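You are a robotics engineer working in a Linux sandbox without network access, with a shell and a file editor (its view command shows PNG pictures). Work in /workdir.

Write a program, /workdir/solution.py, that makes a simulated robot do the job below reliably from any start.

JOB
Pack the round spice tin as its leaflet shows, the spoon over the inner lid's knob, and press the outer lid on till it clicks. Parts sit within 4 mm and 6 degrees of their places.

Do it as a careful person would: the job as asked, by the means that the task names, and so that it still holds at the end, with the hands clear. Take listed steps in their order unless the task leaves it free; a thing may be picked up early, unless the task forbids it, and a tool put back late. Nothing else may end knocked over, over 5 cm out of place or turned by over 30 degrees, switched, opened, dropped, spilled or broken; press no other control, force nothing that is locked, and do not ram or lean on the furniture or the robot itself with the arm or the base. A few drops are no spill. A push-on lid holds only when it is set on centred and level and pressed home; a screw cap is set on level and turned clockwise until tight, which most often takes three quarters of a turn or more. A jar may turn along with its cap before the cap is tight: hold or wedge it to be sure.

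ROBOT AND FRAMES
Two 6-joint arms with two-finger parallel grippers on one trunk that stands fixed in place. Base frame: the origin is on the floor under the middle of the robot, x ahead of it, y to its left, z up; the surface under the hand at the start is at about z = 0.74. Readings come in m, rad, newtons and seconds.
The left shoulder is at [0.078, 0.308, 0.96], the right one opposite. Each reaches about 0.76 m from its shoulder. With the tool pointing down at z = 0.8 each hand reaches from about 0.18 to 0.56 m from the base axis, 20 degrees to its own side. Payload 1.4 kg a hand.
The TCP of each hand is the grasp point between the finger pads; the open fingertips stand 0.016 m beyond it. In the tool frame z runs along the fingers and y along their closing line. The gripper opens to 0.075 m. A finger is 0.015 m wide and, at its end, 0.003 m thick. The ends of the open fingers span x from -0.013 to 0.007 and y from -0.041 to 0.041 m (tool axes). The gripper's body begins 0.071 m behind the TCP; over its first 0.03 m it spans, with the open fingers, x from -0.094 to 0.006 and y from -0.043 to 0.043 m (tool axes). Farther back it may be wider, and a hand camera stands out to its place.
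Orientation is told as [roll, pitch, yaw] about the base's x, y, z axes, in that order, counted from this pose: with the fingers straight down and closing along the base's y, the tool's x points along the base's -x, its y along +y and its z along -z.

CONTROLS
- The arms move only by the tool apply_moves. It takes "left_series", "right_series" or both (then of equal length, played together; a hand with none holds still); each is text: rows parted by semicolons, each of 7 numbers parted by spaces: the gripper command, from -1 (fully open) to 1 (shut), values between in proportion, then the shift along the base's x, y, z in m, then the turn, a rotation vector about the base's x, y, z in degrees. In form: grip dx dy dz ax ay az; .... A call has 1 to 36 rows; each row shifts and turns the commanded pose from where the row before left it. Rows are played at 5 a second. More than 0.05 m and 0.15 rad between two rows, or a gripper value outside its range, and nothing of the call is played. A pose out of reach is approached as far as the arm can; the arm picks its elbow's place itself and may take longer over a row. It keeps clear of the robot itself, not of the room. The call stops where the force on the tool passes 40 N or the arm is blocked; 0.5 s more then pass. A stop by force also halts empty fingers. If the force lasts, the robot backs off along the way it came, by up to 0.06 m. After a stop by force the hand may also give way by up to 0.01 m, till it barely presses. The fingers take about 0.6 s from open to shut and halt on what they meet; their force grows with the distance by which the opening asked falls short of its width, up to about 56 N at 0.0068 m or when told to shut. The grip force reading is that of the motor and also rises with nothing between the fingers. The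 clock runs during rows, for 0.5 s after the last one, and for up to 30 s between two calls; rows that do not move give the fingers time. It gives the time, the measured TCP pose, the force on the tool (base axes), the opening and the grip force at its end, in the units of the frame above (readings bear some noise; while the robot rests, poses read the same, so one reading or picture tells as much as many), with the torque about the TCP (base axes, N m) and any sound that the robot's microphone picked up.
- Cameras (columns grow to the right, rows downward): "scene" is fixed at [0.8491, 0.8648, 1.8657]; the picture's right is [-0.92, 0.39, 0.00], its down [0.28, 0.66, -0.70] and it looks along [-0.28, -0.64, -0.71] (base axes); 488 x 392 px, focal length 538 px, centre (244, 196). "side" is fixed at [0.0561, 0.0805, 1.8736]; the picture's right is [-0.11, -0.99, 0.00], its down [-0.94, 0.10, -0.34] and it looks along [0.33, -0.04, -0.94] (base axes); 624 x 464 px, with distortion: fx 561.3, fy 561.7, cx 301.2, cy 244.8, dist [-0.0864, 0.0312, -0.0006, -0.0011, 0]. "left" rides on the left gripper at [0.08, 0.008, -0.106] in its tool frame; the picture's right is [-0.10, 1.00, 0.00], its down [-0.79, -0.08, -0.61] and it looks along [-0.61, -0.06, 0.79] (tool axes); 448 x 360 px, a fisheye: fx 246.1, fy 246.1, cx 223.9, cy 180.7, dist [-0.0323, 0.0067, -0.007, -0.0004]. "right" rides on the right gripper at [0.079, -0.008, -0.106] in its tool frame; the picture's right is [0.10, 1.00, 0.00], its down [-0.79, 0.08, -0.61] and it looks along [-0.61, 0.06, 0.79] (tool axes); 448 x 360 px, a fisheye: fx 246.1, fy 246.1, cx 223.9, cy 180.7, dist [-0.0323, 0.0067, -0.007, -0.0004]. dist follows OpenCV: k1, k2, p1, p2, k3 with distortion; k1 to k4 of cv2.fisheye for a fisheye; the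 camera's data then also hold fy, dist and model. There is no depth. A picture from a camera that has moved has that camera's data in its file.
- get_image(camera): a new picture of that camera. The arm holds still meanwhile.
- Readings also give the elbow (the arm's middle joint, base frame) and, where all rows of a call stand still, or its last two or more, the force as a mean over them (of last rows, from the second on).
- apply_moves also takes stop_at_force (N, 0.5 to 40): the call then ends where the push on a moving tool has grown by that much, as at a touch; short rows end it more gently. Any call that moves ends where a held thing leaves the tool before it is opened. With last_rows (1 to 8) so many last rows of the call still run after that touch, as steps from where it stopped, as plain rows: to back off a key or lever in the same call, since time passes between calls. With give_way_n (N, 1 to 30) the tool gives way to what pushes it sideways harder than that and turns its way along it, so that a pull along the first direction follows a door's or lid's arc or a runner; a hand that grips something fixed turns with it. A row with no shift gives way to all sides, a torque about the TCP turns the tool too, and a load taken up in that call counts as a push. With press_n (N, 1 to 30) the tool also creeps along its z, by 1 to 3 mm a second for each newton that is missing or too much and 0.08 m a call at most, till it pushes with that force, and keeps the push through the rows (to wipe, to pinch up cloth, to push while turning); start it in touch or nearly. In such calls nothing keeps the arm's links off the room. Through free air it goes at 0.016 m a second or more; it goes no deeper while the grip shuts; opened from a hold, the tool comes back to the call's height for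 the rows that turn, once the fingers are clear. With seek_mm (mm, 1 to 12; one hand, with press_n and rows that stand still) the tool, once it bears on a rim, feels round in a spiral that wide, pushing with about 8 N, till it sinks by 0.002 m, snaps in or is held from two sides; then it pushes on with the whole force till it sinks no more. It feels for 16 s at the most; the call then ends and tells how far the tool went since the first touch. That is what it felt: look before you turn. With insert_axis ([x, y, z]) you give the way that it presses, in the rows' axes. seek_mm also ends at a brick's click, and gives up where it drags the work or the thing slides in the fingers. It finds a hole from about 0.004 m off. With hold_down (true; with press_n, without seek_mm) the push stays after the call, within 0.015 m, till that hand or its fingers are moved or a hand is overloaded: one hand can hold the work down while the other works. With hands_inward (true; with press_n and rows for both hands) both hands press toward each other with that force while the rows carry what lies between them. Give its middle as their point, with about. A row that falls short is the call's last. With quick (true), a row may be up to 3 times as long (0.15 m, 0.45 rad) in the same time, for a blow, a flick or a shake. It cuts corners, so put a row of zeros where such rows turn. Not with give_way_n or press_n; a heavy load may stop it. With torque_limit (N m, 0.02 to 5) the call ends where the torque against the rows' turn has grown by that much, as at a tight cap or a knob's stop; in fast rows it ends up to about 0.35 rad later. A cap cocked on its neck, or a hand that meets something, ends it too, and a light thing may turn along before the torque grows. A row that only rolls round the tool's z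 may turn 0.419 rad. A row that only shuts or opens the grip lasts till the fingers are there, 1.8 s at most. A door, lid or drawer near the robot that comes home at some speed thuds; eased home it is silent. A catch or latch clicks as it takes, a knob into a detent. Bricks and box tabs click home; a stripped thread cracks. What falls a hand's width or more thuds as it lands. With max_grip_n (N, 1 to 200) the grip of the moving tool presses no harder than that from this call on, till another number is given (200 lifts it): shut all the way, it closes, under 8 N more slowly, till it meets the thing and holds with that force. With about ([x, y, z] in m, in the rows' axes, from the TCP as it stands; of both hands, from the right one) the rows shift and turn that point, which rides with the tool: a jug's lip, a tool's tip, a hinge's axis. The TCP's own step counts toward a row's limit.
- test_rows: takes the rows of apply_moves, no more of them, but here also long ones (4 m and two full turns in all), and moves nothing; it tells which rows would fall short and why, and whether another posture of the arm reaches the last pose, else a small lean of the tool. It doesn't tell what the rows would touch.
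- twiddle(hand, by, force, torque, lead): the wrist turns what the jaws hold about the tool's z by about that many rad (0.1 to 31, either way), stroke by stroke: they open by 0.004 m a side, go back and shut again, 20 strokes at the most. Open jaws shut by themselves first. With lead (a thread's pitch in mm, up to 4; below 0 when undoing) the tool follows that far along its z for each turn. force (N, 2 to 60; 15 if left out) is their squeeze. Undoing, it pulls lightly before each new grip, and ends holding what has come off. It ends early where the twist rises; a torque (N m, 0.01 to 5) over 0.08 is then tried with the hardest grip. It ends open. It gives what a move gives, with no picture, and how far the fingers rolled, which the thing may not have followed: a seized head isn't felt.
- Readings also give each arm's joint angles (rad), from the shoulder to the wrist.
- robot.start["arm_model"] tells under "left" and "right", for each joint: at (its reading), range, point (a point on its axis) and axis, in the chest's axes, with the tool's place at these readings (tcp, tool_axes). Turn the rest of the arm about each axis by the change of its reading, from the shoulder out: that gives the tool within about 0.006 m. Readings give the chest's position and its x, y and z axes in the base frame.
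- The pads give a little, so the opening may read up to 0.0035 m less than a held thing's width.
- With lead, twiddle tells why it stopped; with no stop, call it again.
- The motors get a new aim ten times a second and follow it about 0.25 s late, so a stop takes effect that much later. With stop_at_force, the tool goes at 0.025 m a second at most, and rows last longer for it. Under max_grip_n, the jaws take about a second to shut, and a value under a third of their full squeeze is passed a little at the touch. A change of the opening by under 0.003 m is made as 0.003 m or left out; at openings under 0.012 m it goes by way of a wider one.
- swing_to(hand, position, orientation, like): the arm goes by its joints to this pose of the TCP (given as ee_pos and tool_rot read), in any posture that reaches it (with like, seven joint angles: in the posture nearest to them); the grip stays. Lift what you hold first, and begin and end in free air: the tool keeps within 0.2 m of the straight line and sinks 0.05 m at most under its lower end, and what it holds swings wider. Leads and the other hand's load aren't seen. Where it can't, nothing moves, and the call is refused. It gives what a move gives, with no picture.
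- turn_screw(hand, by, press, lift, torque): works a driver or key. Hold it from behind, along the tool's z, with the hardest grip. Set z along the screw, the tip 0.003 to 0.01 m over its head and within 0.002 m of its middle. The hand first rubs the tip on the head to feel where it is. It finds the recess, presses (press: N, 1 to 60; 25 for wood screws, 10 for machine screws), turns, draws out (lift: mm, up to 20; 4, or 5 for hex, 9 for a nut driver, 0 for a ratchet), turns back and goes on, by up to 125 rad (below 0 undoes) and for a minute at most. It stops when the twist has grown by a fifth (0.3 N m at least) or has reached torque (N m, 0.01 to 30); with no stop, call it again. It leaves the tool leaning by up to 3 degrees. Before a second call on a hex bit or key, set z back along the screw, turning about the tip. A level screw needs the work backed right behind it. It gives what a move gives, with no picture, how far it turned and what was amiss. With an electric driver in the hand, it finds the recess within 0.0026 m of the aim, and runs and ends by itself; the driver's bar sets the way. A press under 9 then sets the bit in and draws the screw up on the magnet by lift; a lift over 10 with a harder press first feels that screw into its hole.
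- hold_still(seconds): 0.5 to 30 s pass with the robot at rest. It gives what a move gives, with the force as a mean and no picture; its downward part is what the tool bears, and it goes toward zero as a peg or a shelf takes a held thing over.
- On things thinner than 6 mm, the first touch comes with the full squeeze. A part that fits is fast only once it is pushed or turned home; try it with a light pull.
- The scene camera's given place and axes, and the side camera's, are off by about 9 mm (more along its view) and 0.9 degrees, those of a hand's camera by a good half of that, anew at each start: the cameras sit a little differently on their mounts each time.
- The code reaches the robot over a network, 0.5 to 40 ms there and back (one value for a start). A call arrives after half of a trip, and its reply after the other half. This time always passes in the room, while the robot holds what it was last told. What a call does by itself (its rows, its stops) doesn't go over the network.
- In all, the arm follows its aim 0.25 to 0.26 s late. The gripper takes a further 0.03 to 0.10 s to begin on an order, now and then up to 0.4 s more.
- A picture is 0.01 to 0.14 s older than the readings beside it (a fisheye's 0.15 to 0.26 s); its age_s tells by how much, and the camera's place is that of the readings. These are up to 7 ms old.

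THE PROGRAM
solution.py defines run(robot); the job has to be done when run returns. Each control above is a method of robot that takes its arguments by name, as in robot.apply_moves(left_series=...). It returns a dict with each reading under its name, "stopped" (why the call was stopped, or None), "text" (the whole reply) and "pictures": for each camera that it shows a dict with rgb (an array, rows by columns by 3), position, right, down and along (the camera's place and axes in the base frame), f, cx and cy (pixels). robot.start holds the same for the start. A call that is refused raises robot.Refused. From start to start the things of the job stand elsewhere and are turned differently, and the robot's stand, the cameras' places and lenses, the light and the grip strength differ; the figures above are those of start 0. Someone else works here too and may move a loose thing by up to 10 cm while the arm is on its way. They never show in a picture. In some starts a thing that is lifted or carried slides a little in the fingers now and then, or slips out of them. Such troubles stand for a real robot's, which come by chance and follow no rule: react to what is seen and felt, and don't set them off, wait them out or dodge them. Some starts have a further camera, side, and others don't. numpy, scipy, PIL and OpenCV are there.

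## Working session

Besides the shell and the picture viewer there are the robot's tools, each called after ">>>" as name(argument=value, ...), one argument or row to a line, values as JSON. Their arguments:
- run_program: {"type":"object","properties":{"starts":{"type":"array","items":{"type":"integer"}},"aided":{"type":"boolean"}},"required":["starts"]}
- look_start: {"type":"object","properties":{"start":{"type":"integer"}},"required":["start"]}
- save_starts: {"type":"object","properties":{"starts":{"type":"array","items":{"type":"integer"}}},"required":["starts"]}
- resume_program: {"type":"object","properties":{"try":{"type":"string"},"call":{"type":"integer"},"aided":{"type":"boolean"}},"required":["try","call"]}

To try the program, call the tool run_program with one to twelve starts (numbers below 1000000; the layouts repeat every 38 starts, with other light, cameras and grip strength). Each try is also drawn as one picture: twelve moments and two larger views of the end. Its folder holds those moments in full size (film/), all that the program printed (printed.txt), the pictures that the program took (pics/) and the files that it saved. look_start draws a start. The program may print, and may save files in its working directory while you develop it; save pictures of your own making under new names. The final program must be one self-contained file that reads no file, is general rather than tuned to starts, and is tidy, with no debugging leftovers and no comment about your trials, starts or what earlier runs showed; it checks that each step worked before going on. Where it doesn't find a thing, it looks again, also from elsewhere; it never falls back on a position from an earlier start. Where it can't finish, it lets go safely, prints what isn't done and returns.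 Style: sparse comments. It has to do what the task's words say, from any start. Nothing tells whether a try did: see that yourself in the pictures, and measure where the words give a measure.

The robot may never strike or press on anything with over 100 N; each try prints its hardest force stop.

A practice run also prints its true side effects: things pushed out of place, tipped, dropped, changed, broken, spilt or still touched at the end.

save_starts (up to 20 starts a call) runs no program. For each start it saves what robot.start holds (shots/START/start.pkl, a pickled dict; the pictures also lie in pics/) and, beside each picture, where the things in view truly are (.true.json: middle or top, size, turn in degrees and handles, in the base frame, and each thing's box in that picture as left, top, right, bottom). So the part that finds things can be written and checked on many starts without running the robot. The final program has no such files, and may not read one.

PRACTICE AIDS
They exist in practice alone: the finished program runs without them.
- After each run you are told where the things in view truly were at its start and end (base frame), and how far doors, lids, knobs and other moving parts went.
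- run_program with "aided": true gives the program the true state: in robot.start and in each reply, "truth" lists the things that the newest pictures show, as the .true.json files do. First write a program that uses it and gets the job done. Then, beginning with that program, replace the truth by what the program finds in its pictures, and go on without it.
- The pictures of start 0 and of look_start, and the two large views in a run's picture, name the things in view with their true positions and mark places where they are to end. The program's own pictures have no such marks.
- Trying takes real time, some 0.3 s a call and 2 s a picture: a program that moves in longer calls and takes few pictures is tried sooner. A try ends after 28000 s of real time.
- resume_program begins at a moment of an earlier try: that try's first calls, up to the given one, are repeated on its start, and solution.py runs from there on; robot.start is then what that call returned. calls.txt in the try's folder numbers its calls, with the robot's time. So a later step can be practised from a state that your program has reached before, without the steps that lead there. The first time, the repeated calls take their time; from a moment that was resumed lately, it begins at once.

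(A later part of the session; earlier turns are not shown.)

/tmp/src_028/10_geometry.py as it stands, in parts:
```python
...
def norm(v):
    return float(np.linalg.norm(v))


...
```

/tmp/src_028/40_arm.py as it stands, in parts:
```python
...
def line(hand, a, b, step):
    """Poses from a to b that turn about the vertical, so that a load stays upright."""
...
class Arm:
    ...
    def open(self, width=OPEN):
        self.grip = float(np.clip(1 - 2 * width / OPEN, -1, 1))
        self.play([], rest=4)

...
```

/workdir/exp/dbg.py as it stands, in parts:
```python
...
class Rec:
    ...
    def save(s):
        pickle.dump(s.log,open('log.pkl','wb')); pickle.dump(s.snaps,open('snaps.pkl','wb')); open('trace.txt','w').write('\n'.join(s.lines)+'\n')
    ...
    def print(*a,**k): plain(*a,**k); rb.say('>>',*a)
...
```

>>> run_program(
  starts=[100,101,102,103,104,105,106,107,108,109,110,111],
)

```text
start 100: the program ran to its end; ended at 751 s after 411 calls; force stops 0; side effects: none; picture: runs/029_start100/film.png
truly, at the start (base frame, m): round spice tin middle [0.325, -0.098, 0.768], turned 91.0 degrees; salt cup middle [0.316, 0.068, 0.761], turned 1.0 degrees; turmeric cup middle [0.575, 0.041, 0.761], turned -40.0 degrees; chilli cup middle [0.468, 0.278, 0.761], turned 154.0 degrees; fenugreek cup middle [0.63, 0.274, 0.761], turned -65.0 degrees; cumin cup middle [0.506, 0.147, 0.761], turned -97.0 degrees; coriander cup middle [0.257, 0.272, 0.761], turned 107.0 degrees; pepper cup middle [0.329, 0.155, 0.761], turned 29.0 degrees; flat inner lid middle [0.3, -0.33, 0.751], turned -85.0 degrees; brass spice spoon middle [0.519, -0.057, 0.747], turned 8.0 degrees; deep outer lid middle [0.516, -0.317, 0.765], turned -86.0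 degrees
truly, at the end (base frame, m): round spice tin middle [0.326, -0.096, 0.768], turned 92.0 degrees; salt cup middle [0.324, -0.096, 0.765], turned -26.0 degrees; turmeric cup middle [0.266, -0.093, 0.765], turned -177.0 degrees; chilli cup middle [0.294, -0.145, 0.765], turned 51.0 degrees; fenugreek cup middle [0.352, -0.148, 0.765], turned -59.0 degrees; cumin cup middle [0.384, -0.098, 0.765], turned 150.0 degrees; coriander cup middle [0.356, -0.048, 0.765], turned 51.0 degrees; pepper cup middle [0.3, -0.044, 0.765], turned 68.0 degrees; flat inner lid middle [0.326, -0.098, 0.797], turned -11.0 degrees; brass spice spoon middle [0.341, -0.073, 0.796], turned 57.0 degrees; deep outer lid middle [0.326, -0.096, 0.81], turned -47.0 degrees; upright skewer middle [0.525, 0.565, 0.82], turned -90.0 degrees; three-armed handle middle [0.587, 0.44, 0.756], turned -90.0 degrees; upright skewer middle [0.595, 0.565, 0.82], turned -90.0 degrees; skewer peg board middle [0.595, 0.565, 0.751], turned -90.0 degrees
The tin is packed and its lid has clicked.

start 101: the program ran to its end; ended at 826 s after 450 calls; force stops 0; side effects: none; picture: runs/029_start101/film.png
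truly, at the start (base frame, m): round spice tin middle [0.497, -0.09, 0.768], turned -104.0 degrees; salt cup middle [0.48, 0.162, 0.761], turned -75.0 degrees; turmeric cup middle [0.258, -0.128, 0.761], turned 165.0 degrees; chilli cup middle [0.524, 0.252, 0.761], turned 18.0 degrees; fenugreek cup middle [0.625, 0.279, 0.761], turned 145.0 degrees; cumin cup middle [0.365, 0.209, 0.761], turned -112.0 degrees; coriander cup middle [0.615, 0.116, 0.761], turned -118.0 degrees; pepper cup middle [0.392, 0.091, 0.761], turned 18.0 degrees; flat inner lid middle [0.374, -0.313, 0.751], turned -88.0 degrees; brass spice spoon middle [0.345, -0.113, 0.747], turned -107.0 degrees; deep outer lid middle [0.629, -0.334, 0.765], turned 4.0 degrees; upright skewer middle [0.575, 0.565, 0.82], turned -90.0 degrees; three-armed handle middle [0.637, 0.44, 0.756], turned -90.0 degrees; upright skewer middle [0.645, 0.565, 0.82], turned -90.0 degrees; skewer peg board middle [0.645, 0.565, 0.751], turned -90.0 degrees
truly, at the end (base frame, m): round spice tin middle [0.501, -0.09, 0.768], turned -105.0 degrees; salt cup middle [0.499, -0.09, 0.765], turned -156.0 degrees; turmeric cup middle [0.444, -0.077, 0.765], turned 84.0 degrees; chilli cup middle [0.462, -0.132, 0.765], turned -68.0 degrees; fenugreek cup middle [0.517, -0.146, 0.765], turned 111.0 degrees; cumin cup middle [0.557, -0.102, 0.765], turned -141.0 degrees; coriander cup middle [0.538, -0.047, 0.765], turned -174.0 degrees; pepper cup middle [0.481, -0.036, 0.765], turned 68.0 degrees; flat inner lid middle [0.501, -0.089, 0.797], turned -59.0 degrees; brass spice spoon middle [0.519, -0.067, 0.796], turned 49.0 degrees; deep outer lid middle [0.501, -0.09, 0.81], turned 33.0 degrees; upright skewer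 middle [0.575, 0.565, 0.82], turned -90.0 degrees; three-armed handle middle [0.637, 0.44, 0.756], turned -90.0 degrees; upright skewer middle [0.645, 0.565, 0.82], turned -90.0 degrees
fenugreek: it slipped from the fingers
coriander: it is no longer where it was
The tin is packed and its lid has clicked.

start 102: the program ran to its end; ended at 836 s after 463 calls; force stops 0; side effects: none; picture: runs/029_start102/film.png
truly, at the start (base frame, m): round spice tin middle [0.488, -0.138, 0.768], turned -3.0 degrees; salt cup middle [0.361, 0.095, 0.761], turned -87.0 degrees; turmeric cup middle [0.293, 0.22, 0.761], turned 179.0 degrees; chilli cup middle [0.513, 0.014, 0.761], turned -103.0 degrees; fenugreek cup middle [0.61, 0.014, 0.761], turned 77.0 degrees; cumin cup middle [0.484, 0.176, 0.761], turned -36.0 degrees; coriander cup middle [0.726, 0.154, 0.761], turned -22.0 degrees; pepper cup middle [0.595, 0.203, 0.761], turned -9.0 degrees; flat inner lid middle [0.34, -0.352, 0.751], turned -79.0 degrees; brass spice spoon middle [0.297, -0.072, 0.747], turned 82.0 degrees; deep outer lid middle [0.558, -0.346, 0.765], turned -89.0 degrees; upright skewer middle [0.575, 0.515, 0.82], turned -90.0 degrees; three-armed handle middle [0.637, 0.39, 0.756], turned -90.0 degrees; upright skewer middle [0.645, 0.515, 0.82], turned -90.0 degrees; skewer peg board middle [0.645, 0.515, 0.751], turned -90.0 degrees
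truly, at the end (base frame, m): round spice tin middle [0.487, -0.138, 0.768], turned -3.0 degrees; salt cup middle [0.489, -0.137, 0.765], turned -120.0 degrees; turmeric cup middle [0.431, -0.12, 0.765], turned 105.0 degrees; chilli cup middle [0.445, -0.177, 0.765], turned -120.0 degrees; fenugreek cup middle [0.5, -0.195, 0.765], turned 109.0 degrees; cumin cup middle [0.543, -0.156, 0.765], turned -136.0 degrees; coriander cup middle [0.531, -0.098, 0.765], turned -88.0 degrees; pepper cup middle [0.476, -0.081, 0.765], turned 0.0 degrees; flat inner lid middle [0.488, -0.138, 0.797], turned -57.0 degrees; brass spice spoon middle [0.51, -0.118, 0.796], turned 42.0 degrees; deep outer lid middle [0.487, -0.138, 0.81], turned -63.0 degrees; upright skewer middle [0.575, 0.515, 0.82], turned -90.0 degrees; three-armed handle middle [0.637, 0.39, 0.756], turned -90.0 degrees; upright skewer middle [0.645, 0.515, 0.82], turned -90.0 degrees; skewer peg board middle [0.645, 0.515, 0.751], turned -90.0 degrees
fenugreek: it slipped from the fingers
The tin is packed and its lid has clicked.

start 103: the program ran to its end; ended at 1133 s after 636 calls; force stops 0; side effects: none; picture: runs/029_start103/film.png
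truly, at the start (base frame, m): round spice tin middle [0.373, -0.146, 0.768], turned -89.0 degrees; salt cup middle [0.375, 0.018, 0.761], turned 27.0 degrees; turmeric cup middle [0.309, 0.146, 0.761], turned -100.0 degrees; chilli cup middle [0.435, 0.219, 0.761], turned 110.0 degrees; fenugreek cup middle [0.473, 0.028, 0.761], turned -102.0 degrees; cumin cup middle [0.305, 0.248, 0.761], turned 12.0 degrees; coriander cup middle [0.455, 0.122, 0.761], turned 155.0 degrees; pepper cup middle [0.192, 0.182, 0.761], turned -88.0 degrees; flat inner lid middle [0.265, -0.382, 0.751], turned -39.0 degrees; brass spice spoon middle [0.231, 0.006, 0.747], turned 69.0 degrees; deep outer lid middle [0.542, -0.394, 0.765], turned 121.0 degrees; upright skewer middle [0.475, 0.515, 0.82], turned -90.0 degrees; three-armed handle middle [0.537, 0.39, 0.756], turned -90.0 degrees; upright skewer middle [0.545, 0.515, 0.82], turned -90.0 degrees; skewer peg board middle [0.545, 0.515, 0.751], turned -90.0 degrees; upright skewer middle [0.615, 0.515, 0.82], turned -90.0 degrees
truly, at the end (base frame, m): round spice tin middle [0.373, -0.145, 0.768], turned -89.0 degrees; salt cup middle [0.372, -0.146, 0.765], turned 8.0 degrees; turmeric cup middle [0.317, -0.133, 0.765], turned 172.0 degrees; chilli cup middle [0.335, -0.188, 0.765], turned 48.0 degrees; fenugreek cup middle [0.39, -0.2, 0.765], turned -39.0 degrees; cumin cup middle [0.43, -0.159, 0.765], turned -77.0 degrees; coriander cup middle [0.413, -0.104, 0.765], turned 141.0 degrees; pepper cup middle [0.356, -0.089, 0.765], turned -72.0 degrees; flat inner lid middle [0.373, -0.146, 0.797], turned 46.0 degrees; brass spice spoon middle [0.393, -0.125, 0.796], turned 47.0 degrees; deep outer lid middle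 [0.373, -0.145, 0.81], turned 147.0 degrees; upright skewer middle [0.475, 0.515, 0.82], turned -90.0 degrees; three-armed handle middle [0.537, 0.39, 0.756], turned -90.0 degrees; upright skewer middle [0.545, 0.515, 0.82], turned -90.0 degrees; skewer peg board middle [0.545, 0.515, 0.751], turned -90.0 degrees; upright skewer middle [0.615, 0.515, 0.82], turned -90.0 degrees
fenugreek: it slipped from the fingers
cumin: it slipped from the fingers
cumin: it is no longer where it was
The tin is packed and its lid has clicked.

start 104: the program ran to its end; ended at 678 s after 395 calls; force stops 0; side effects: none; picture: runs/029_start104/film.png
truly, at the start (base frame, m): round spice tin middle [0.435, -0.166, 0.768], turned 174.0 degrees; salt cup middle [0.238, -0.095, 0.761], turned -58.0 degrees; turmeric cup middle [0.201, -0.006, 0.761], turned -17.0 degrees; chilli cup middle [0.428, 0.14, 0.761], turned 73.0 degrees; fenugreek cup middle [0.414, 0.011, 0.761], turned 168.0 degrees; cumin cup middle [0.301, 0.157, 0.761], turned 150.0 degrees; coriander cup middle [0.527, 0.034, 0.761], turned 15.0 degrees; pepper cup middle [0.325, 0.058, 0.761], turned 160.0 degrees; flat inner lid middle [0.287, -0.401, 0.751], turned -83.0 degrees; brass spice spoon middle [0.258, -0.21, 0.747], turned 134.0 degrees; deep outer lid middle [0.539, -0.421, 0.765], turned -85.0 degrees; upright skewer middle [0.525, 0.465, 0.82], turned -90.0 degrees; three-armed handle middle [0.587, 0.34, 0.756], turned -90.0 degrees; upright skewer middle [0.595, 0.465, 0.82], turned -90.0 degrees; skewer peg board middle [0.595, 0.465, 0.751], turned -90.0 degrees; upright skewer middle [0.665, 0.465, 0.82], turned -90.0 degrees
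truly, at the end (base frame, m): round spice tin middle [0.436, -0.166, 0.768], turned 174.0 degrees; salt cup middle [0.436, -0.166, 0.765], turned -67.0 degrees; turmeric cup middle [0.381, -0.145, 0.765], turned -61.0 degrees; chilli cup middle [0.39, -0.202, 0.765], turned 25.0 degrees; fenugreek cup middle [0.445, -0.223, 0.765], turned -171.0 degrees; cumin cup middle [0.49, -0.187, 0.765], turned 63.0 degrees; coriander cup middle [0.482, -0.129, 0.765], turned 3.0 degrees; pepper cup middle [0.427, -0.109, 0.765], turned -172.0 degrees; flat inner lid middle [0.435, -0.167, 0.797], turned -9.0 degrees; brass spice spoon middle [0.457, -0.149, 0.796], turned 39.0 degrees; deep outer lid middle [0.436, -0.166, 0.81], turned -61.0 degrees; upright skewer middle [0.525, 0.465, 0.82], turned -90.0 degrees; upright skewer middle [0.595, 0.465, 0.82], turned -90.0 degrees; three-armed handle middle [0.587, 0.34, 0.756], turned -90.0 degrees; skewer peg board middle [0.595, 0.465, 0.751], turned -90.0 degrees; upright skewer middle [0.665, 0.465, 0.82], turned -90.0 degrees
fenugreek: it slipped from the fingers
fenugreek: it slipped from the fingers
chilli: it is no longer where it was
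The tin is packed and its lid has clicked.

start 105: the program ran to its end; ended at 845 s after 468 calls; force stops 0; side effects: none; picture: runs/029_start105/film.png
truly, at the start (base frame, m): round spice tin middle [0.518, -0.069, 0.768], turned -92.0 degrees; salt cup middle [0.609, 0.212, 0.761], turned -111.0 degrees; turmeric cup middle [0.318, 0.238, 0.761], turned 43.0 degrees; chilli cup middle [0.456, 0.109, 0.761], turned 84.0 degrees; fenugreek cup middle [0.621, 0.096, 0.761], turned -81.0 degrees; cumin cup middle [0.279, 0.101, 0.761], turned -49.0 degrees; coriander cup middle [0.438, 0.236, 0.761], turned 97.0 degrees; pepper cup middle [0.375, 0.04, 0.761], turned 77.0 degrees; flat inner lid middle [0.351, -0.3, 0.751], turned -95.0 degrees; brass spice spoon middle [0.31, -0.079, 0.747], turned -110.0 degrees; deep outer lid middle [0.575, -0.294, 0.765], turned 1.0 degrees; upright skewer middle [0.575, 0.565, 0.82], turned -90.0 degrees; three-armed handle middle [0.637, 0.44, 0.756], turned -90.0 degrees; upright skewer middle [0.645, 0.565, 0.82], turned -90.0 degrees; skewer peg board middle [0.645, 0.565, 0.751], turned -90.0 degrees
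truly, at the end (base frame, m): round spice tin middle [0.519, -0.069, 0.768], turned -92.0 degrees; salt cup middle [0.518, -0.069, 0.765], turned -130.0 degrees; turmeric cup middle [0.46, -0.06, 0.765], turned -17.0 degrees; chilli cup middle [0.483, -0.114, 0.765], turned 74.0 degrees; fenugreek cup middle [0.538, -0.124, 0.765], turned -39.0 degrees; cumin cup middle [0.577, -0.078, 0.765], turned -127.0 degrees; coriander cup middle [0.554, -0.026, 0.765], turned 78.0 degrees; pepper cup middle [0.498, -0.014, 0.765], turned 123.0 degrees; flat inner lid middle [0.52, -0.07, 0.797], turned -69.0 degrees; brass spice spoon middle [0.538, -0.047, 0.796], turned 51.0 degrees; deep outer lid middle [0.519, -0.069, 0.81], turned 27.0 degrees; upright skewer middle [0.575, 0.565, 0.82], turned -90.0 degrees; three-armed handle middle [0.637, 0.44, 0.756], turned -90.0 degrees; upright skewer middle [0.645, 0.565, 0.82], turned -90.0 degrees; skewer peg board middle [0.645, 0.565, 0.751], turned -90.0 degrees
The tin is packed and its lid has clicked.

start 106: the program ran to its end; ended at 718 s after 406 calls; force stops 0; side effects: none; picture: runs/029_start106/film.png
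truly, at the start (base frame, m): round spice tin middle [0.553, -0.12, 0.768], turned -66.0 degrees; salt cup middle [0.549, 0.079, 0.761], turned 172.0 degrees; turmeric cup middle [0.296, -0.12, 0.761], turned 175.0 degrees; chilli cup middle [0.452, 0.058, 0.761], turned -157.0 degrees; fenugreek cup middle [0.344, 0.019, 0.761], turned -16.0 degrees; cumin cup middle [0.473, 0.206, 0.761], turned -77.0 degrees; coriander cup middle [0.637, 0.07, 0.761], turned 33.0 degrees; pepper cup middle [0.363, 0.205, 0.761], turned 87.0 degrees; flat inner lid middle [0.388, -0.399, 0.751], turned -93.0 degrees; brass spice spoon middle [0.38, -0.162, 0.747], turned -83.0 degrees; deep outer lid middle [0.623, -0.394, 0.765], turned -84.0 degrees; upright skewer middle [0.625, 0.515, 0.82], turned -90.0 degrees; three-armed handle middle [0.687, 0.39, 0.756], turned -90.0 degrees; upright skewer middle [0.695, 0.515, 0.82], turned -90.0 degrees
truly, at the end (base frame, m): round spice tin middle [0.556, -0.121, 0.768], turned -67.0 degrees; salt cup middle [0.555, -0.12, 0.765], turned 93.0 degrees; turmeric cup middle [0.5, -0.103, 0.765], turned 80.0 degrees; chilli cup middle [0.513, -0.159, 0.765], turned -170.0 degrees; fenugreek cup middle [0.567, -0.179, 0.765], turned -111.0 degrees; cumin cup middle [0.609, -0.138, 0.765], turned -122.0 degrees; coriander cup middle [0.6, -0.081, 0.765], turned -5.0 degrees; pepper cup middle [0.544, -0.064, 0.765], turned 117.0 degrees; flat inner lid middle [0.555, -0.122, 0.797], turned -56.0 degrees; brass spice spoon middle [0.577, -0.102, 0.796], turned 43.0 degrees; deep outer lid middle [0.556, -0.121, 0.81], turned -55.0 degrees; upright skewer middle [0.625, 0.515, 0.82], turned -90.0 degrees
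The tin is packed and its lid has clicked.

start 107: the program ran to its end; ended at 727 s after 409 calls; force stops 0; side effects: none; picture: runs/029_start107/film.png
truly, at the start (base frame, m): round spice tin middle [0.492, -0.093, 0.768], turned -87.0 degrees; salt cup middle [0.511, 0.052, 0.761], turned -85.0 degrees; turmeric cup middle [0.353, 0.14, 0.761], turned 114.0 degrees; chilli cup middle [0.546, 0.235, 0.761], turned -2.0 degrees; fenugreek cup middle [0.343, 0.026, 0.761], turned -8.0 degrees; cumin cup middle [0.257, 0.193, 0.761], turned -79.0 degrees; coriander cup middle [0.448, 0.271, 0.761], turned 29.0 degrees; pepper cup middle [0.314, 0.29, 0.761], turned 40.0 degrees; flat inner lid middle [0.427, -0.337, 0.751], turned -134.0 degrees; brass spice spoon middle [0.343, -0.152, 0.747], turned 132.0 degrees; deep outer lid middle [0.674, -0.349, 0.765], turned -82.0 degrees; upright skewer middle [0.575, 0.565, 0.82], turned -90.0 degrees; three-armed handle middle [0.637, 0.44, 0.756], turned -90.0 degrees; upright skewer middle [0.645, 0.565, 0.82], turned -90.0 degrees
truly, at the end (base frame, m): round spice tin middle [0.493, -0.093, 0.768], turned -87.0 degrees; salt cup middle [0.494, -0.093, 0.765], turned -117.0 degrees; turmeric cup middle [0.438, -0.076, 0.765], turned 26.0 degrees; chilli cup middle [0.451, -0.134, 0.765], turned -97.0 degrees; fenugreek cup middle [0.508, -0.148, 0.765], turned 39.0 degrees; cumin cup middle [0.55, -0.108, 0.765], turned -176.0 degrees; coriander cup middle [0.535, -0.051, 0.765], turned -13.0 degrees; pepper cup middle [0.478, -0.036, 0.765], turned 42.0 degrees; flat inner lid middle [0.493, -0.093, 0.797], turned -103.0 degrees; brass spice spoon middle [0.513, -0.073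, 0.796], turned 45.0 degrees; deep outer lid middle [0.493, -0.093, 0.81], turned -52.0 degrees; upright skewer middle [0.575, 0.565, 0.82], turned -90.0 degrees; three-armed handle middle [0.637, 0.44, 0.756], turned -90.0 degrees; upright skewer middle [0.645, 0.565, 0.82], turned -90.0 degrees
coriander: it slipped from the fingers
The tin is packed and its lid has clicked.

start 108: the program ran to its end; ended at 648 s after 371 calls; force stops 0; side effects: none; picture: runs/029_start108/film.png
truly, at the start (base frame, m): round spice tin middle [0.481, -0.209, 0.768], turned 91.0 degrees; salt cup middle [0.313, -0.141, 0.761], turned 80.0 degrees; turmeric cup middle [0.402, -0.031, 0.761], turned -18.0 degrees; chilli cup middle [0.574, 0.201, 0.761], turned -174.0 degrees; fenugreek cup middle [0.295, 0.012, 0.761], turned 171.0 degrees; cumin cup middle [0.496, 0.038, 0.761], turned 116.0 degrees; coriander cup middle [0.398, 0.154, 0.761], turned -34.0 degrees; pepper cup middle [0.282, 0.137, 0.761], turned 73.0 degrees; flat inner lid middle [0.285, -0.432, 0.751], turned -94.0 degrees; brass spice spoon middle [0.289, -0.242, 0.747], turned 15.0 degrees; deep outer lid middle [0.566, -0.459, 0.765], turned -78.0 degrees; upright skewer middle [0.525, 0.465, 0.82], turned -90.0 degrees; three-armed handle middle [0.587, 0.34, 0.756], turned -90.0 degrees; upright skewer middle [0.595, 0.465, 0.82], turned -90.0 degrees; skewer peg board middle [0.595, 0.465, 0.751], turned -90.0 degrees; upright skewer middle [0.665, 0.465, 0.82], turned -90.0 degrees
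truly, at the end (base frame, m): round spice tin middle [0.481, -0.21, 0.768], turned 91.0 degrees; salt cup middle [0.481, -0.209, 0.765], turned 70.0 degrees; turmeric cup middle [0.43, -0.182, 0.765], turned -110.0 degrees; chilli cup middle [0.432, -0.24, 0.765], turned 85.0 degrees; fenugreek cup middle [0.483, -0.268, 0.765], turned -168.0 degrees; cumin cup middle [0.534, -0.237, 0.765], turned 33.0 degrees; coriander cup middle [0.533, -0.179, 0.765], turned -70.0 degrees; pepper cup middle [0.48, -0.151, 0.765], turned 93.0 degrees; flat inner lid middle [0.48, -0.21, 0.797], turned -33.0 degrees; brass spice spoon middle [0.504, -0.195, 0.796], turned 31.0 degrees; deep outer lid middle [0.481, -0.21, 0.81], turned -58.0 degrees; upright skewer middle [0.525, 0.465, 0.82], turned -90.0 degrees; upright skewer middle [0.595, 0.465, 0.82], turned -90.0 degrees; three-armed handle middle [0.587, 0.34, 0.756], turned -90.0 degrees; skewer peg board middle [0.595, 0.465, 0.751], turned -90.0 degrees; upright skewer middle [0.665, 0.465, 0.82], turned -90.0 degrees
chilli: it is no longer where it was
turmeric: it slipped from the fingers
The tin is packed and its lid has clicked.

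start 109: the program ran to its end; ended at 791 s after 433 calls; force stops 0; side effects: none; picture: runs/029_start109/film.png
truly, at the start (base frame, m): round spice tin middle [0.367, -0.066, 0.768], turned -79.0 degrees; salt cup middle [0.306, 0.177, 0.761], turned 11.0 degrees; turmeric cup middle [0.2, 0.022, 0.761], turned 147.0 degrees; chilli cup middle [0.193, 0.266, 0.761], turned 54.0 degrees; fenugreek cup middle [0.527, 0.171, 0.761], turned -56.0 degrees; cumin cup middle [0.365, 0.273, 0.761], turned 126.0 degrees; coriander cup middle [0.549, -0.069, 0.761], turned -159.0 degrees; pepper cup middle [0.222, 0.121, 0.761], turned 103.0 degrees; flat inner lid middle [0.232, -0.308, 0.751], turned -84.0 degrees; brass spice spoon middle [0.417, 0.107, 0.747], turned -150.0 degrees; deep outer lid middle [0.467, -0.328, 0.765], turned 66.0 degrees; spice tin leaflet middle [0.711, -0.071, 0.873], turned -88.0 degrees
truly, at the end (base frame, m): round spice tin middle [0.368, -0.067, 0.768], turned -79.0 degrees; salt cup middle [0.369, -0.066, 0.765], turned -14.0 degrees; turmeric cup middle [0.31, -0.063, 0.765], turned 112.0 degrees; chilli cup middle [0.336, -0.115, 0.765], turned 67.0 degrees; cumin cup middle [0.427, -0.07, 0.765], turned -3.0 degrees; coriander cup middle [0.399, -0.017, 0.765], turned -147.0 degrees; pepper cup middle [0.341, -0.014, 0.765], turned 152.0 degrees; flat inner lid middle [0.368, -0.067, 0.797], turned 26.0 degrees; brass spice spoon middle [0.383, -0.043, 0.796], turned 58.0 degrees; deep outer lid middle [0.368, -0.067, 0.81], turned 108.0 degrees; upright skewer middle [0.475, 0.565, 0.82], turned -90.0 degrees; three-armed handle middle [0.537, 0.44, 0.756], turned -90.0 degrees; upright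 skewer middle [0.545, 0.565, 0.82], turned -90.0 degrees; skewer peg board middle [0.545, 0.565, 0.751], turned -90.0 degrees; upright skewer middle [0.615, 0.565, 0.82], turned -90.0 degrees
pepper: it slipped from the fingers
pepper: it slipped from the fingers
The tin is packed and its lid has clicked.

start 110: the program ran to its end; ended at 814 s after 470 calls; force stops 0; side effects: none; picture: runs/029_start110/film.png
truly, at the start (base frame, m): round spice tin middle [0.459, -0.093, 0.768], turned -106.0 degrees; salt cup middle [0.252, 0.205, 0.761], turned -141.0 degrees; turmeric cup middle [0.28, -0.153, 0.761], turned -74.0 degrees; chilli cup middle [0.536, 0.183, 0.761], turned 16.0 degrees; fenugreek cup middle [0.42, 0.097, 0.761], turned 149.0 degrees; cumin cup middle [0.488, 0.275, 0.761], turned 0.0 degrees; coriander cup middle [0.247, -0.032, 0.761], turned 0.0 degrees; pepper cup middle [0.316, 0.087, 0.761], turned -128.0 degrees; flat inner lid middle [0.299, -0.343, 0.751], turned -75.0 degrees; brass spice spoon middle [0.201, 0.115, 0.747], turned 150.0 degrees; deep outer lid middle [0.6, -0.357, 0.765], turned 137.0 degrees; upright skewer middle [0.525, 0.565, 0.82], turned -90.0 degrees; three-armed handle middle [0.587, 0.44, 0.756], turned -90.0 degrees; upright skewer middle [0.595, 0.565, 0.82], turned -90.0 degrees; skewer peg board middle [0.595, 0.565, 0.751], turned -90.0 degrees; upright skewer middle [0.665, 0.565, 0.82], turned -90.0 degrees
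truly, at the end (base frame, m): round spice tin middle [0.455, -0.091, 0.768], turned -105.0 degrees; salt cup middle [0.456, -0.091, 0.765], turned 159.0 degrees; turmeric cup middle [0.398, -0.078, 0.765], turned -155.0 degrees; chilli cup middle [0.417, -0.133, 0.765], turned -12.0 degrees; fenugreek cup middle [0.475, -0.146, 0.765], turned -153.0 degrees; cumin cup middle [0.513, -0.103, 0.765], turned -107.0 degrees; coriander cup middle [0.495, -0.048, 0.765], turned -42.0 degrees; pepper cup middle [0.438, -0.036, 0.765], turned -90.0 degrees; flat inner lid middle [0.453, -0.092, 0.797], turned -6.0 degrees; brass spice spoon middle [0.474, -0.07, 0.796], turned 47.0 degrees; deep outer lid middle [0.455, -0.091, 0.81], turned 170.0 degrees; upright skewer middle [0.525, 0.565, 0.82], turned -90.0 degrees; three-armed handle middle [0.587, 0.44, 0.756], turned -90.0 degrees; upright skewer middle [0.595, 0.565, 0.82], turned -90.0 degrees; skewer peg board middle [0.595, 0.565, 0.751], turned -90.0 degrees
outer lid: it did not click
The tin is packed and its lid has clicked.

start 111: the program ran to its end; ended at 874 s after 474 calls; force stops 0; side effects: none; picture: runs/029_start111/film.png
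truly, at the start (base frame, m): round spice tin middle [0.558, -0.083, 0.768], turned -76.0 degrees; salt cup middle [0.577, 0.205, 0.761], turned 96.0 degrees; turmeric cup middle [0.394, 0.289, 0.761], turned 18.0 degrees; chilli cup middle [0.305, 0.089, 0.761], turned -111.0 degrees; fenugreek cup middle [0.349, -0.007, 0.761], turned 111.0 degrees; cumin cup middle [0.705, 0.241, 0.761], turned -19.0 degrees; coriander cup middle [0.439, 0.177, 0.761], turned -32.0 degrees; pepper cup middle [0.445, 0.074, 0.761], turned 97.0 degrees; flat inner lid middle [0.383, -0.305, 0.751], turned -95.0 degrees; brass spice spoon middle [0.337, -0.113, 0.747], turned -37.0 degrees; deep outer lid middle [0.6, -0.305, 0.765], turned -90.0 degrees; upright skewer middle [0.625, 0.565, 0.82], turned -90.0 degrees; three-armed handle middle [0.687, 0.44, 0.756], turned -90.0 degrees
truly, at the end (base frame, m): round spice tin middle [0.56, -0.083, 0.768], turned -76.0 degrees; salt cup middle [0.561, -0.083, 0.765], turned 36.0 degrees; turmeric cup middle [0.504, -0.068, 0.765], turned -121.0 degrees; chilli cup middle [0.519, -0.124, 0.765], turned -137.0 degrees; fenugreek cup middle [0.575, -0.139, 0.765], turned 27.0 degrees; cumin cup middle [0.617, -0.096, 0.765], turned -60.0 degrees; coriander cup middle [0.601, -0.041, 0.765], turned -62.0 degrees; pepper cup middle [0.543, -0.026, 0.765], turned 149.0 degrees; flat inner lid middle [0.56, -0.083, 0.797], turned -60.0 degrees; brass spice spoon middle [0.58, -0.062, 0.796], turned 46.0 degrees; deep outer lid middle [0.56, -0.083, 0.81], turned -56.0 degrees; upright skewer middle [0.625, 0.565, 0.82], turned -90.0 degrees
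fenugreek: it slipped from the fingers
pepper: it slipped from the fingers
coriander: it slipped from the fingers
coriander: it slipped from the fingers
coriander: it slipped from the fingers
The tin is packed and its lid has clicked.
```

```bash
cd /workdir; ls runs/029_start109 runs/029_start109/film; cat runs/029_start109/printed.txt | tail; grep -il "leant\|thud\|knock" runs/029_*/calls.txt runs/029_*/printed.txt; head -5 runs/029_start110/calls.txt | cut -c1-250; ls runs/029_start109/pics | wc -l; df -h /workdir | tail -1
```

```text
runs/029_start109:
calls.txt
film
film.png
pics
printed.txt
solution.py

runs/029_start109/film:
00_0s.png
01_29s.png
02_71s.png
03_97s.png
04_138s.png
05_178s.png
06_253s.png
07_316s.png
08_444s.png
09_554s.png
10_720s.png
11_791s.png
pepper: it slipped from the fingers
pepper: it slipped from the fingers
The tin is packed and its lid has clicked.
1 3.1 s apply_moves
2 3.8 s swing_to
3 7.1 s apply_moves
4 7.8 s swing_to
5 7.8 s get_image
268
/dev/vda        252G   14G   68G  17% /
```

View /workdir/runs/029_start109/film.png

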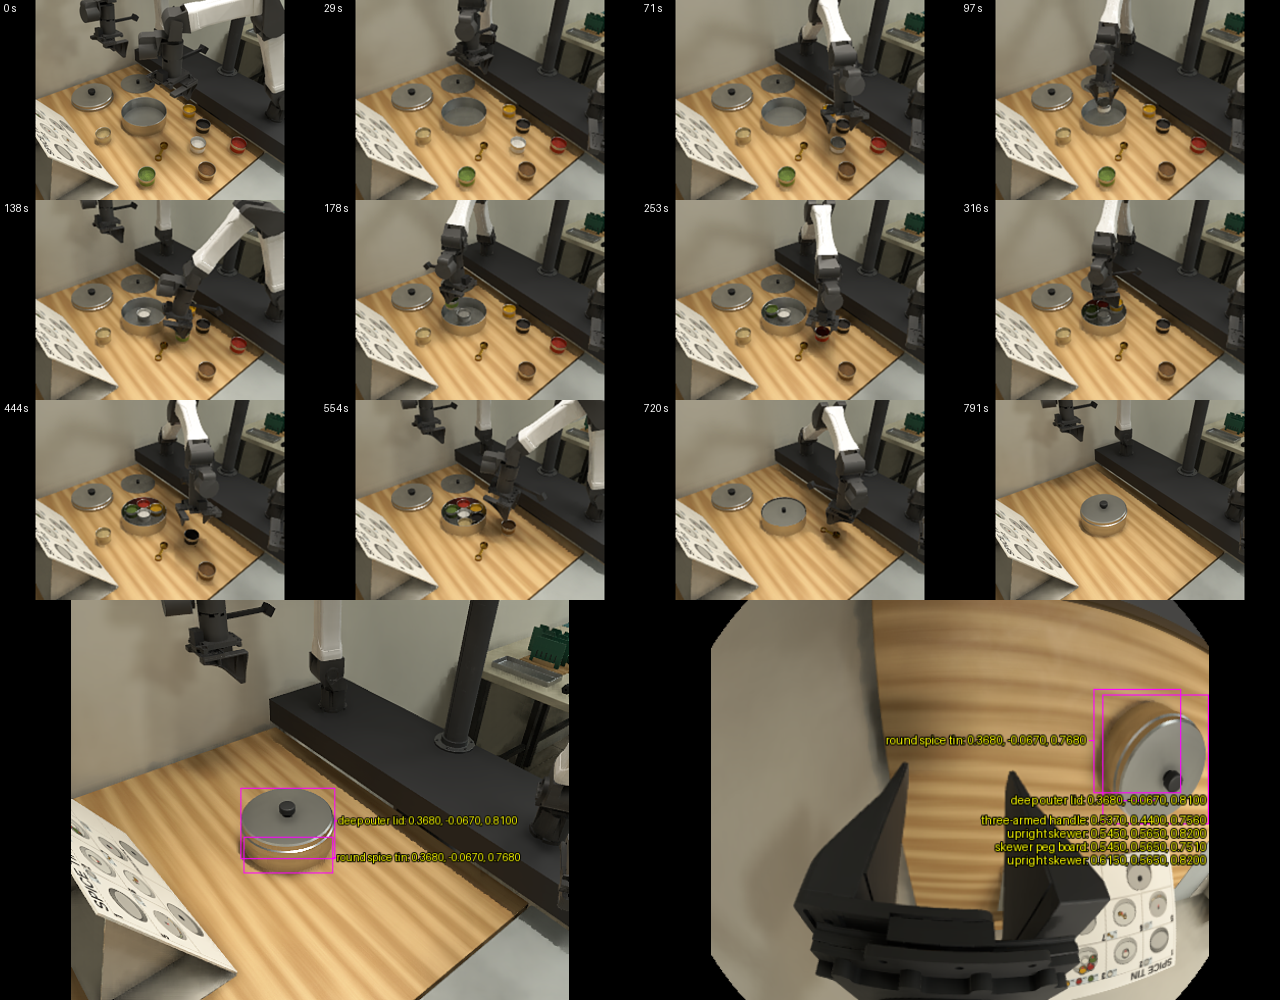

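```bash
cd /workdir; cat > tools/judge.py <<'E'
import numpy as np,sys
# rows: start, tin, salt, turmeric, chilli, fenugreek, cumin, coriander, pepper, inner, spoon(x y yaw), outer  (mm)
def judge(line):
    v=np.array([float(x) for x in line.split()]); s=int(v[0]); P=v[1:19].reshape(9,2); sp=v[19:22]; outer=v[22:24]
    tin=P[0]; ks=np.array([3,2,1,6,5,4]); C=P[2:8]-tin; ok=~np.isnan(C[:,0])
    z=(C[:,0]+1j*C[:,1])*np.exp(1j*ks*np.pi/3); a=np.angle(z[ok].sum())
    cup=np.nanmax(np.r_[np.abs(z-58*np.exp(1j*a)),np.linalg.norm(P[1]-tin)])
    want=np.degrees(a-5*np.pi/3); yaw=(sp[2]-want+180)%360-180
    ring=sp[:2]-28.5*np.array([np.cos(np.radians(sp[2])),np.sin(np.radians(sp[2]))])
    mid=sp[:2]-tin-28.5*np.array([np.cos(np.radians(want)),np.sin(np.radians(want))])
    print(s,'worst cup %.1f mm  inner %.1f  spoon ring %.1f middle %.1f yaw %.1f deg  outer %.1f'%(cup,np.linalg.norm(P[8]-tin),np.linalg.norm(ring-P[8]),np.linalg.norm(mid),yaw,np.linalg.norm(outer-tin)))
for l in sys.stdin:
    if l.strip(): judge(l)
E
python3 tools/judge.py <<'E'
100 326 -96 324 -96 266 -93 294 -145 352 -148 384 -98 356 -48 300 -44 326 -98 341 -73 57 326 -96
101 501 -90 499 -90 444 -77 462 -132 517 -146 557 -102 538 -47 481 -36 501 -89 519 -67 49 501 -90
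102 487 -138 489 -137 431 -120 445 -177 500 -195 543 -156 531 -98 476 -81 488 -138 510 -118 42 487 -138
103 373 -145 372 -146 317 -133 335 -188 390 -200 430 -159 413 -104 356 -89 373 -146 393 -125 47 373 -145
104 436 -166 436 -166 381 -145 390 -202 445 -223 490 -187 482 -129 427 -109 435 -167 457 -149 39 436 -166
105 519 -69 518 -69 460 -60 483 -114 538 -124 577 -78 554 -26 498 -14 520 -70 538 -47 51 519 -69
106 556 -121 555 -120 500 -103 513 -159 567 -179 609 -138 600 -81 544 -64 555 -122 577 -102 43 556 -121
107 493 -93 494 -93 438 -76 451 -134 508 -148 550 -108 535 -51 478 -36 493 -93 513 -73 45 493 -93
108 481 -210 481 -209 430 -182 432 -240 483 -268 534 -237 533 -179 480 -151 480 -210 504 -195 31 481 -210
109 368 -67 369 -66 310 -63 336 -115 nan nan 427 -70 399 -17 341 -14 368 -67 383 -43 58 368 -67
110 455 -91 456 -91 398 -78 417 -133 475 -146 513 -103 495 -48 438 -36 453 -92 474 -70 47 455 -91
111 560 -83 561 -83 504 -68 519 -124 575 -139 617 -96 601 -41 543 -26 560 -83 580 -62 46 560 -83
E
cat runs/029_start110/calls.txt | tail -110 | awk '{print $1,$2,$4,$5,$6,$7,$8,$9}' | tr '\n' ';' | cut -c1-3000; echo; ls runs/029_start109/pics | tail -75 | grep png | tr '\n' ' '
```

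```text
100 worst cup 2.1 mm  inner 2.0  spoon ring 1.2 middle 1.1 yaw -0.2 deg  outer 0.0
101 worst cup 2.4 mm  inner 1.0  spoon ring 0.9 middle 2.1 yaw 1.1 deg  outer 0.0
102 worst cup 2.2 mm  inner 1.0  spoon ring 1.2 middle 2.1 yaw -0.2 deg  outer 0.0
103 worst cup 1.6 mm  inner 1.0  spoon ring 0.6 middle 1.0 yaw -0.1 deg  outer 0.0
104 worst cup 1.0 mm  inner 1.4  spoon ring 0.2 middle 1.5 yaw 0.2 deg  outer 0.0
105 worst cup 2.6 mm  inner 1.4  spoon ring 0.9 middle 1.0 yaw 0.2 deg  outer 0.0
106 worst cup 2.4 mm  inner 1.4  spoon ring 1.3 middle 0.2 yaw 1.2 deg  outer 0.0
107 worst cup 1.8 mm  inner 0.0  spoon ring 0.2 middle 0.3 yaw 0.4 deg  outer 0.0
108 worst cup 2.7 mm  inner 1.0  spoon ring 0.5 middle 1.3 yaw -0.6 deg  outer 0.0
109 worst cup 1.5 mm  inner 0.0  spoon ring 0.2 middle 0.6 yaw 1.1 deg  outer 0.0
110 worst cup 2.2 mm  inner 2.2  spoon ring 1.9 middle 0.2 yaw -0.9 deg  outer 0.0
111 worst cup 1.7 mm  inner 0.0  spoon ring 0.5 middle 0.6 yaw 0.3 deg  outer 0.0
361 635.2 apply_moves     ;362 636.8 apply_moves     ;363 638.3 apply_moves     ;364 639.8 apply_moves     ;365 639.8 get_image     ;366 641.3 apply_moves     ;367 642.8 apply_moves     ;368 644.4 apply_moves     ;369 645.9 apply_moves     ;370 645.9 get_image     ;371 647.6 apply_moves     ;372 647.6 get_image     ;373 649.7 apply_moves     ;374 649.7 get_image     ;375 651.8 apply_moves     ;376 651.8 get_image     ;377 653.9 apply_moves     ;378 653.9 get_image     ;379 656.0 apply_moves     ;380 656.0 get_image     ;381 658.1 apply_moves     ;382 658.1 get_image     ;383 660.4 apply_moves     ;384 662.3 apply_moves     ;385 664.7 apply_moves     ;386 667.4 apply_moves     ;387 669.6 apply_moves     ;388 671.6 apply_moves     ;389 673.5 apply_moves     ;390 677.8 apply_moves     ;391 677.8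 get_image     ;392 680.3 apply_moves     ;393 680.3 get_image     ;394 682.4 apply_moves     ;395 684.1 apply_moves     ;396 685.8 apply_moves     ;397 687.3 apply_moves     ;398 690.2 apply_moves     ;399 690.2 get_image     ;400 695.6 apply_moves     ;401 695.6 get_image     ;402 699.1 apply_moves     ;403 699.1 get_image     ;404 705.4 apply_moves     ;405 706.1 swing_to     ;406 711.1 apply_moves     ;407 711.1 get_image     ;408 716.3 apply_moves     ;409 721.2 apply_moves     ;410 721.9 swing_to     ;411 727.4 apply_moves     ;412 727.4 get_image     ;413 729.9 apply_moves     ;414 729.9 get_image     ;415 731.5 apply_moves     ;416 733.0 apply_moves     ;417 734.7 apply_moves     ;418 736.2 apply_moves     ;419 738.9 apply_moves     ;420 740.8 apply_moves     ;421 740.8 get_image     ;422 743.3 apply_moves     ;423 743.3 get_image     ;424 745.2 apply_moves     ;425 745.2 get_image     ;426 747.1 apply_moves     ;427 748.6 apply_moves     ;428 750.1 apply_moves     ;429 751.6 apply_moves     ;430 751.6 get_image     ;431 753.5 apply_moves     ;432 755.0 apply_moves     ;433 756.5 apply_moves     ;434 756.5 get_image     ;435 758.6 apply_moves     ;436 760.1 apply_moves     ;437 760.1 get_image     ;438 762.0 apply_moves     ;439 763.5 apply_moves     ;440 766.4 apply_moves     ;441 766.4 get_image     ;442 768.8 apply_moves     ;443 771.9 apply_moves     ;444 771.9 get_image     ;445 774.0 apply_moves     ;446 774.0 get_image     ;447 775.8 apply_moves     ;448 778.1 apply_moves     ;449 780.8 apply_moves     ;450 780.8 get_image     ;451 784.8 apply_moves     ;452 784.8 get_image     ;453 788.0 apply_moves     ;454 789.5 apply_moves     ;455 791.0 apply_moves     ;456 792.5 apply_moves     ;457 794.0 apply_moves     ;458 794.0 get_image     ;459 795.8 apply_moves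     ;460 795.8 get_image     ;461 797.9 apply_moves     ;462 797.9 get_image     ;463 799.9 apply_moves     ;464 801.8 apply_moves     ;465 803.6 apply_moves     ;466 805.5 apply_moves     ;467 807.0 apply_moves     ;468 810.0 apply_moves     ;469 810.0 get_image     ;470 814.3 apply_moves     ;

346_left.png 351_right.png 353_right.png 357_right.png 359_right.png 361_right.png 366_right.png 369_right.png 374_right.png 377_right.png 388_right.png 391_right.png 393_right.png 398_right.png 400_right.png 403_right.png 407_right.png 412_right.png 416_left.png 418_left.png 423_left.png 425_left.png 427_left.png 433_left.png 438_right.png 440_right.png 444_right.png 446_right.png 450_right.png 453_right.png 457_right.png 460_right.png 462_right.png 468_right.png 470_right.png 473_right.png 475_right.png 482_right.png 
```

View /workdir/runs/029_start110/film.png

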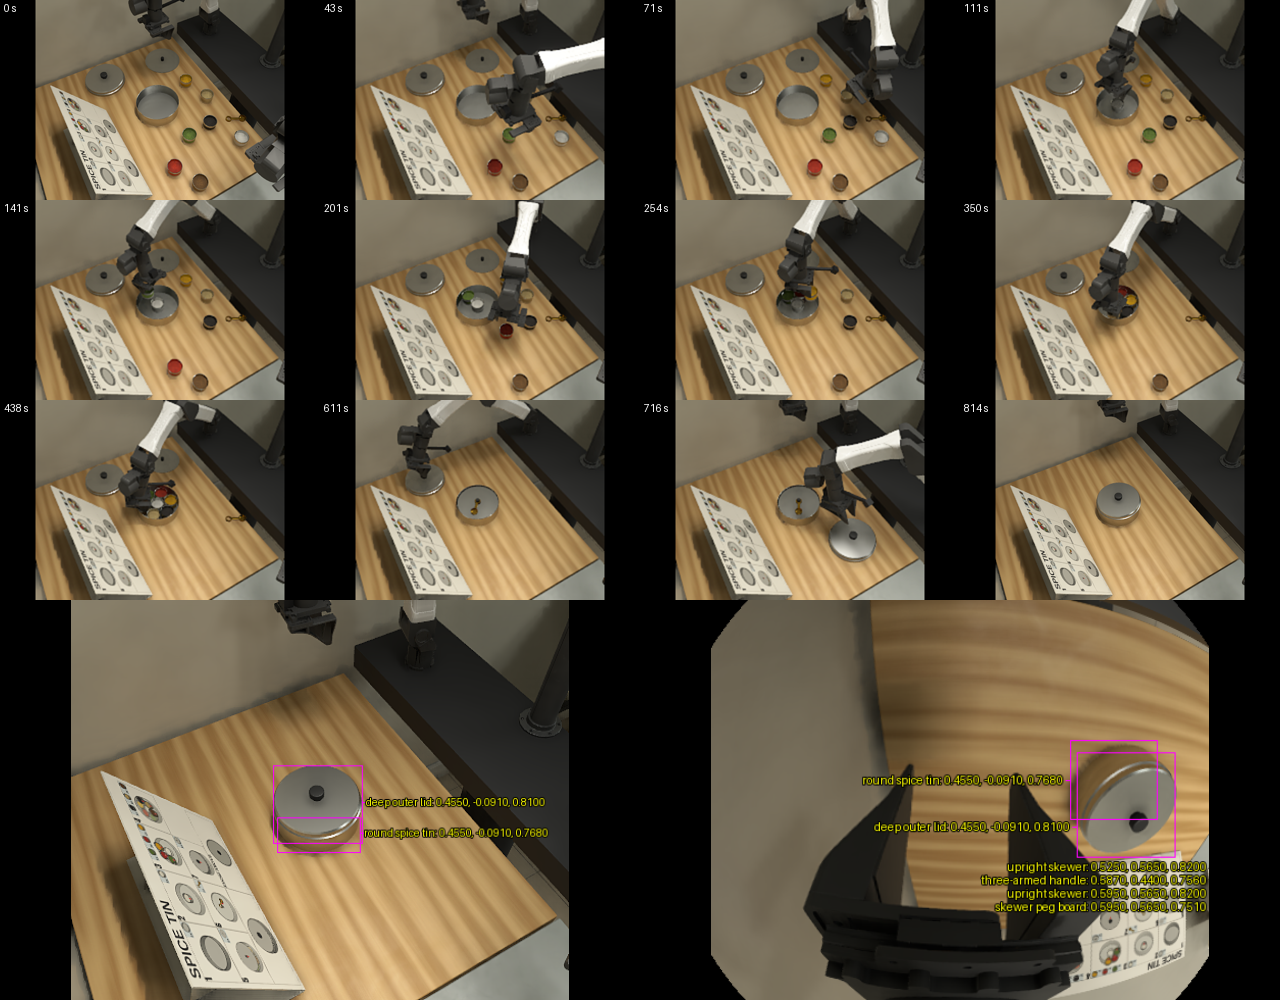

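```bash
cd /workdir; ls runs/029_start110/pics | grep png | tail -32 | tr '\n' ' '; python3 - <<'E'
from PIL import Image
import glob,os
a=[f'runs/029_start109/pics/{n}_right.png' for n in (369,374,377)]
fs=sorted(glob.glob('runs/029_start110/pics/*_right.png'),key=lambda f:int(os.path.basename(f).split('_')[0]))
b=[fs[i] for i in (-24,-21,-19,-16,-15,-3)]
print(b)
im=Image.new('RGB',(448*3,360*3))
for i,f in enumerate(a+b): im.paste(Image.open(f).convert('RGB'),(448*(i%3),360*(i//3)))
im.save('view/a.png')
E
```

```text
406_right.png 411_right.png 417_right.png 419_right.png 421_right.png 423_right.png 425_right.png 427_right.png 429_right.png 439_right.png 441_right.png 447_right.png 449_right.png 451_right.png 455_left.png 461_right.png 463_right.png 470_right.png 472_right.png 474_right.png 479_right.png 484_right.png 487_right.png 491_right.png 494_right.png 496_right.png 500_right.png 502_right.png 508_right.png 511_right.png 513_right.png 520_right.png ['runs/029_start110/pics/427_right.png', 'runs/029_start110/pics/441_right.png', 'runs/029_start110/pics/449_right.png', 'runs/029_start110/pics/463_right.png', 'runs/029_start110/pics/470_right.png', 'runs/029_start110/pics/511_right.png']
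```

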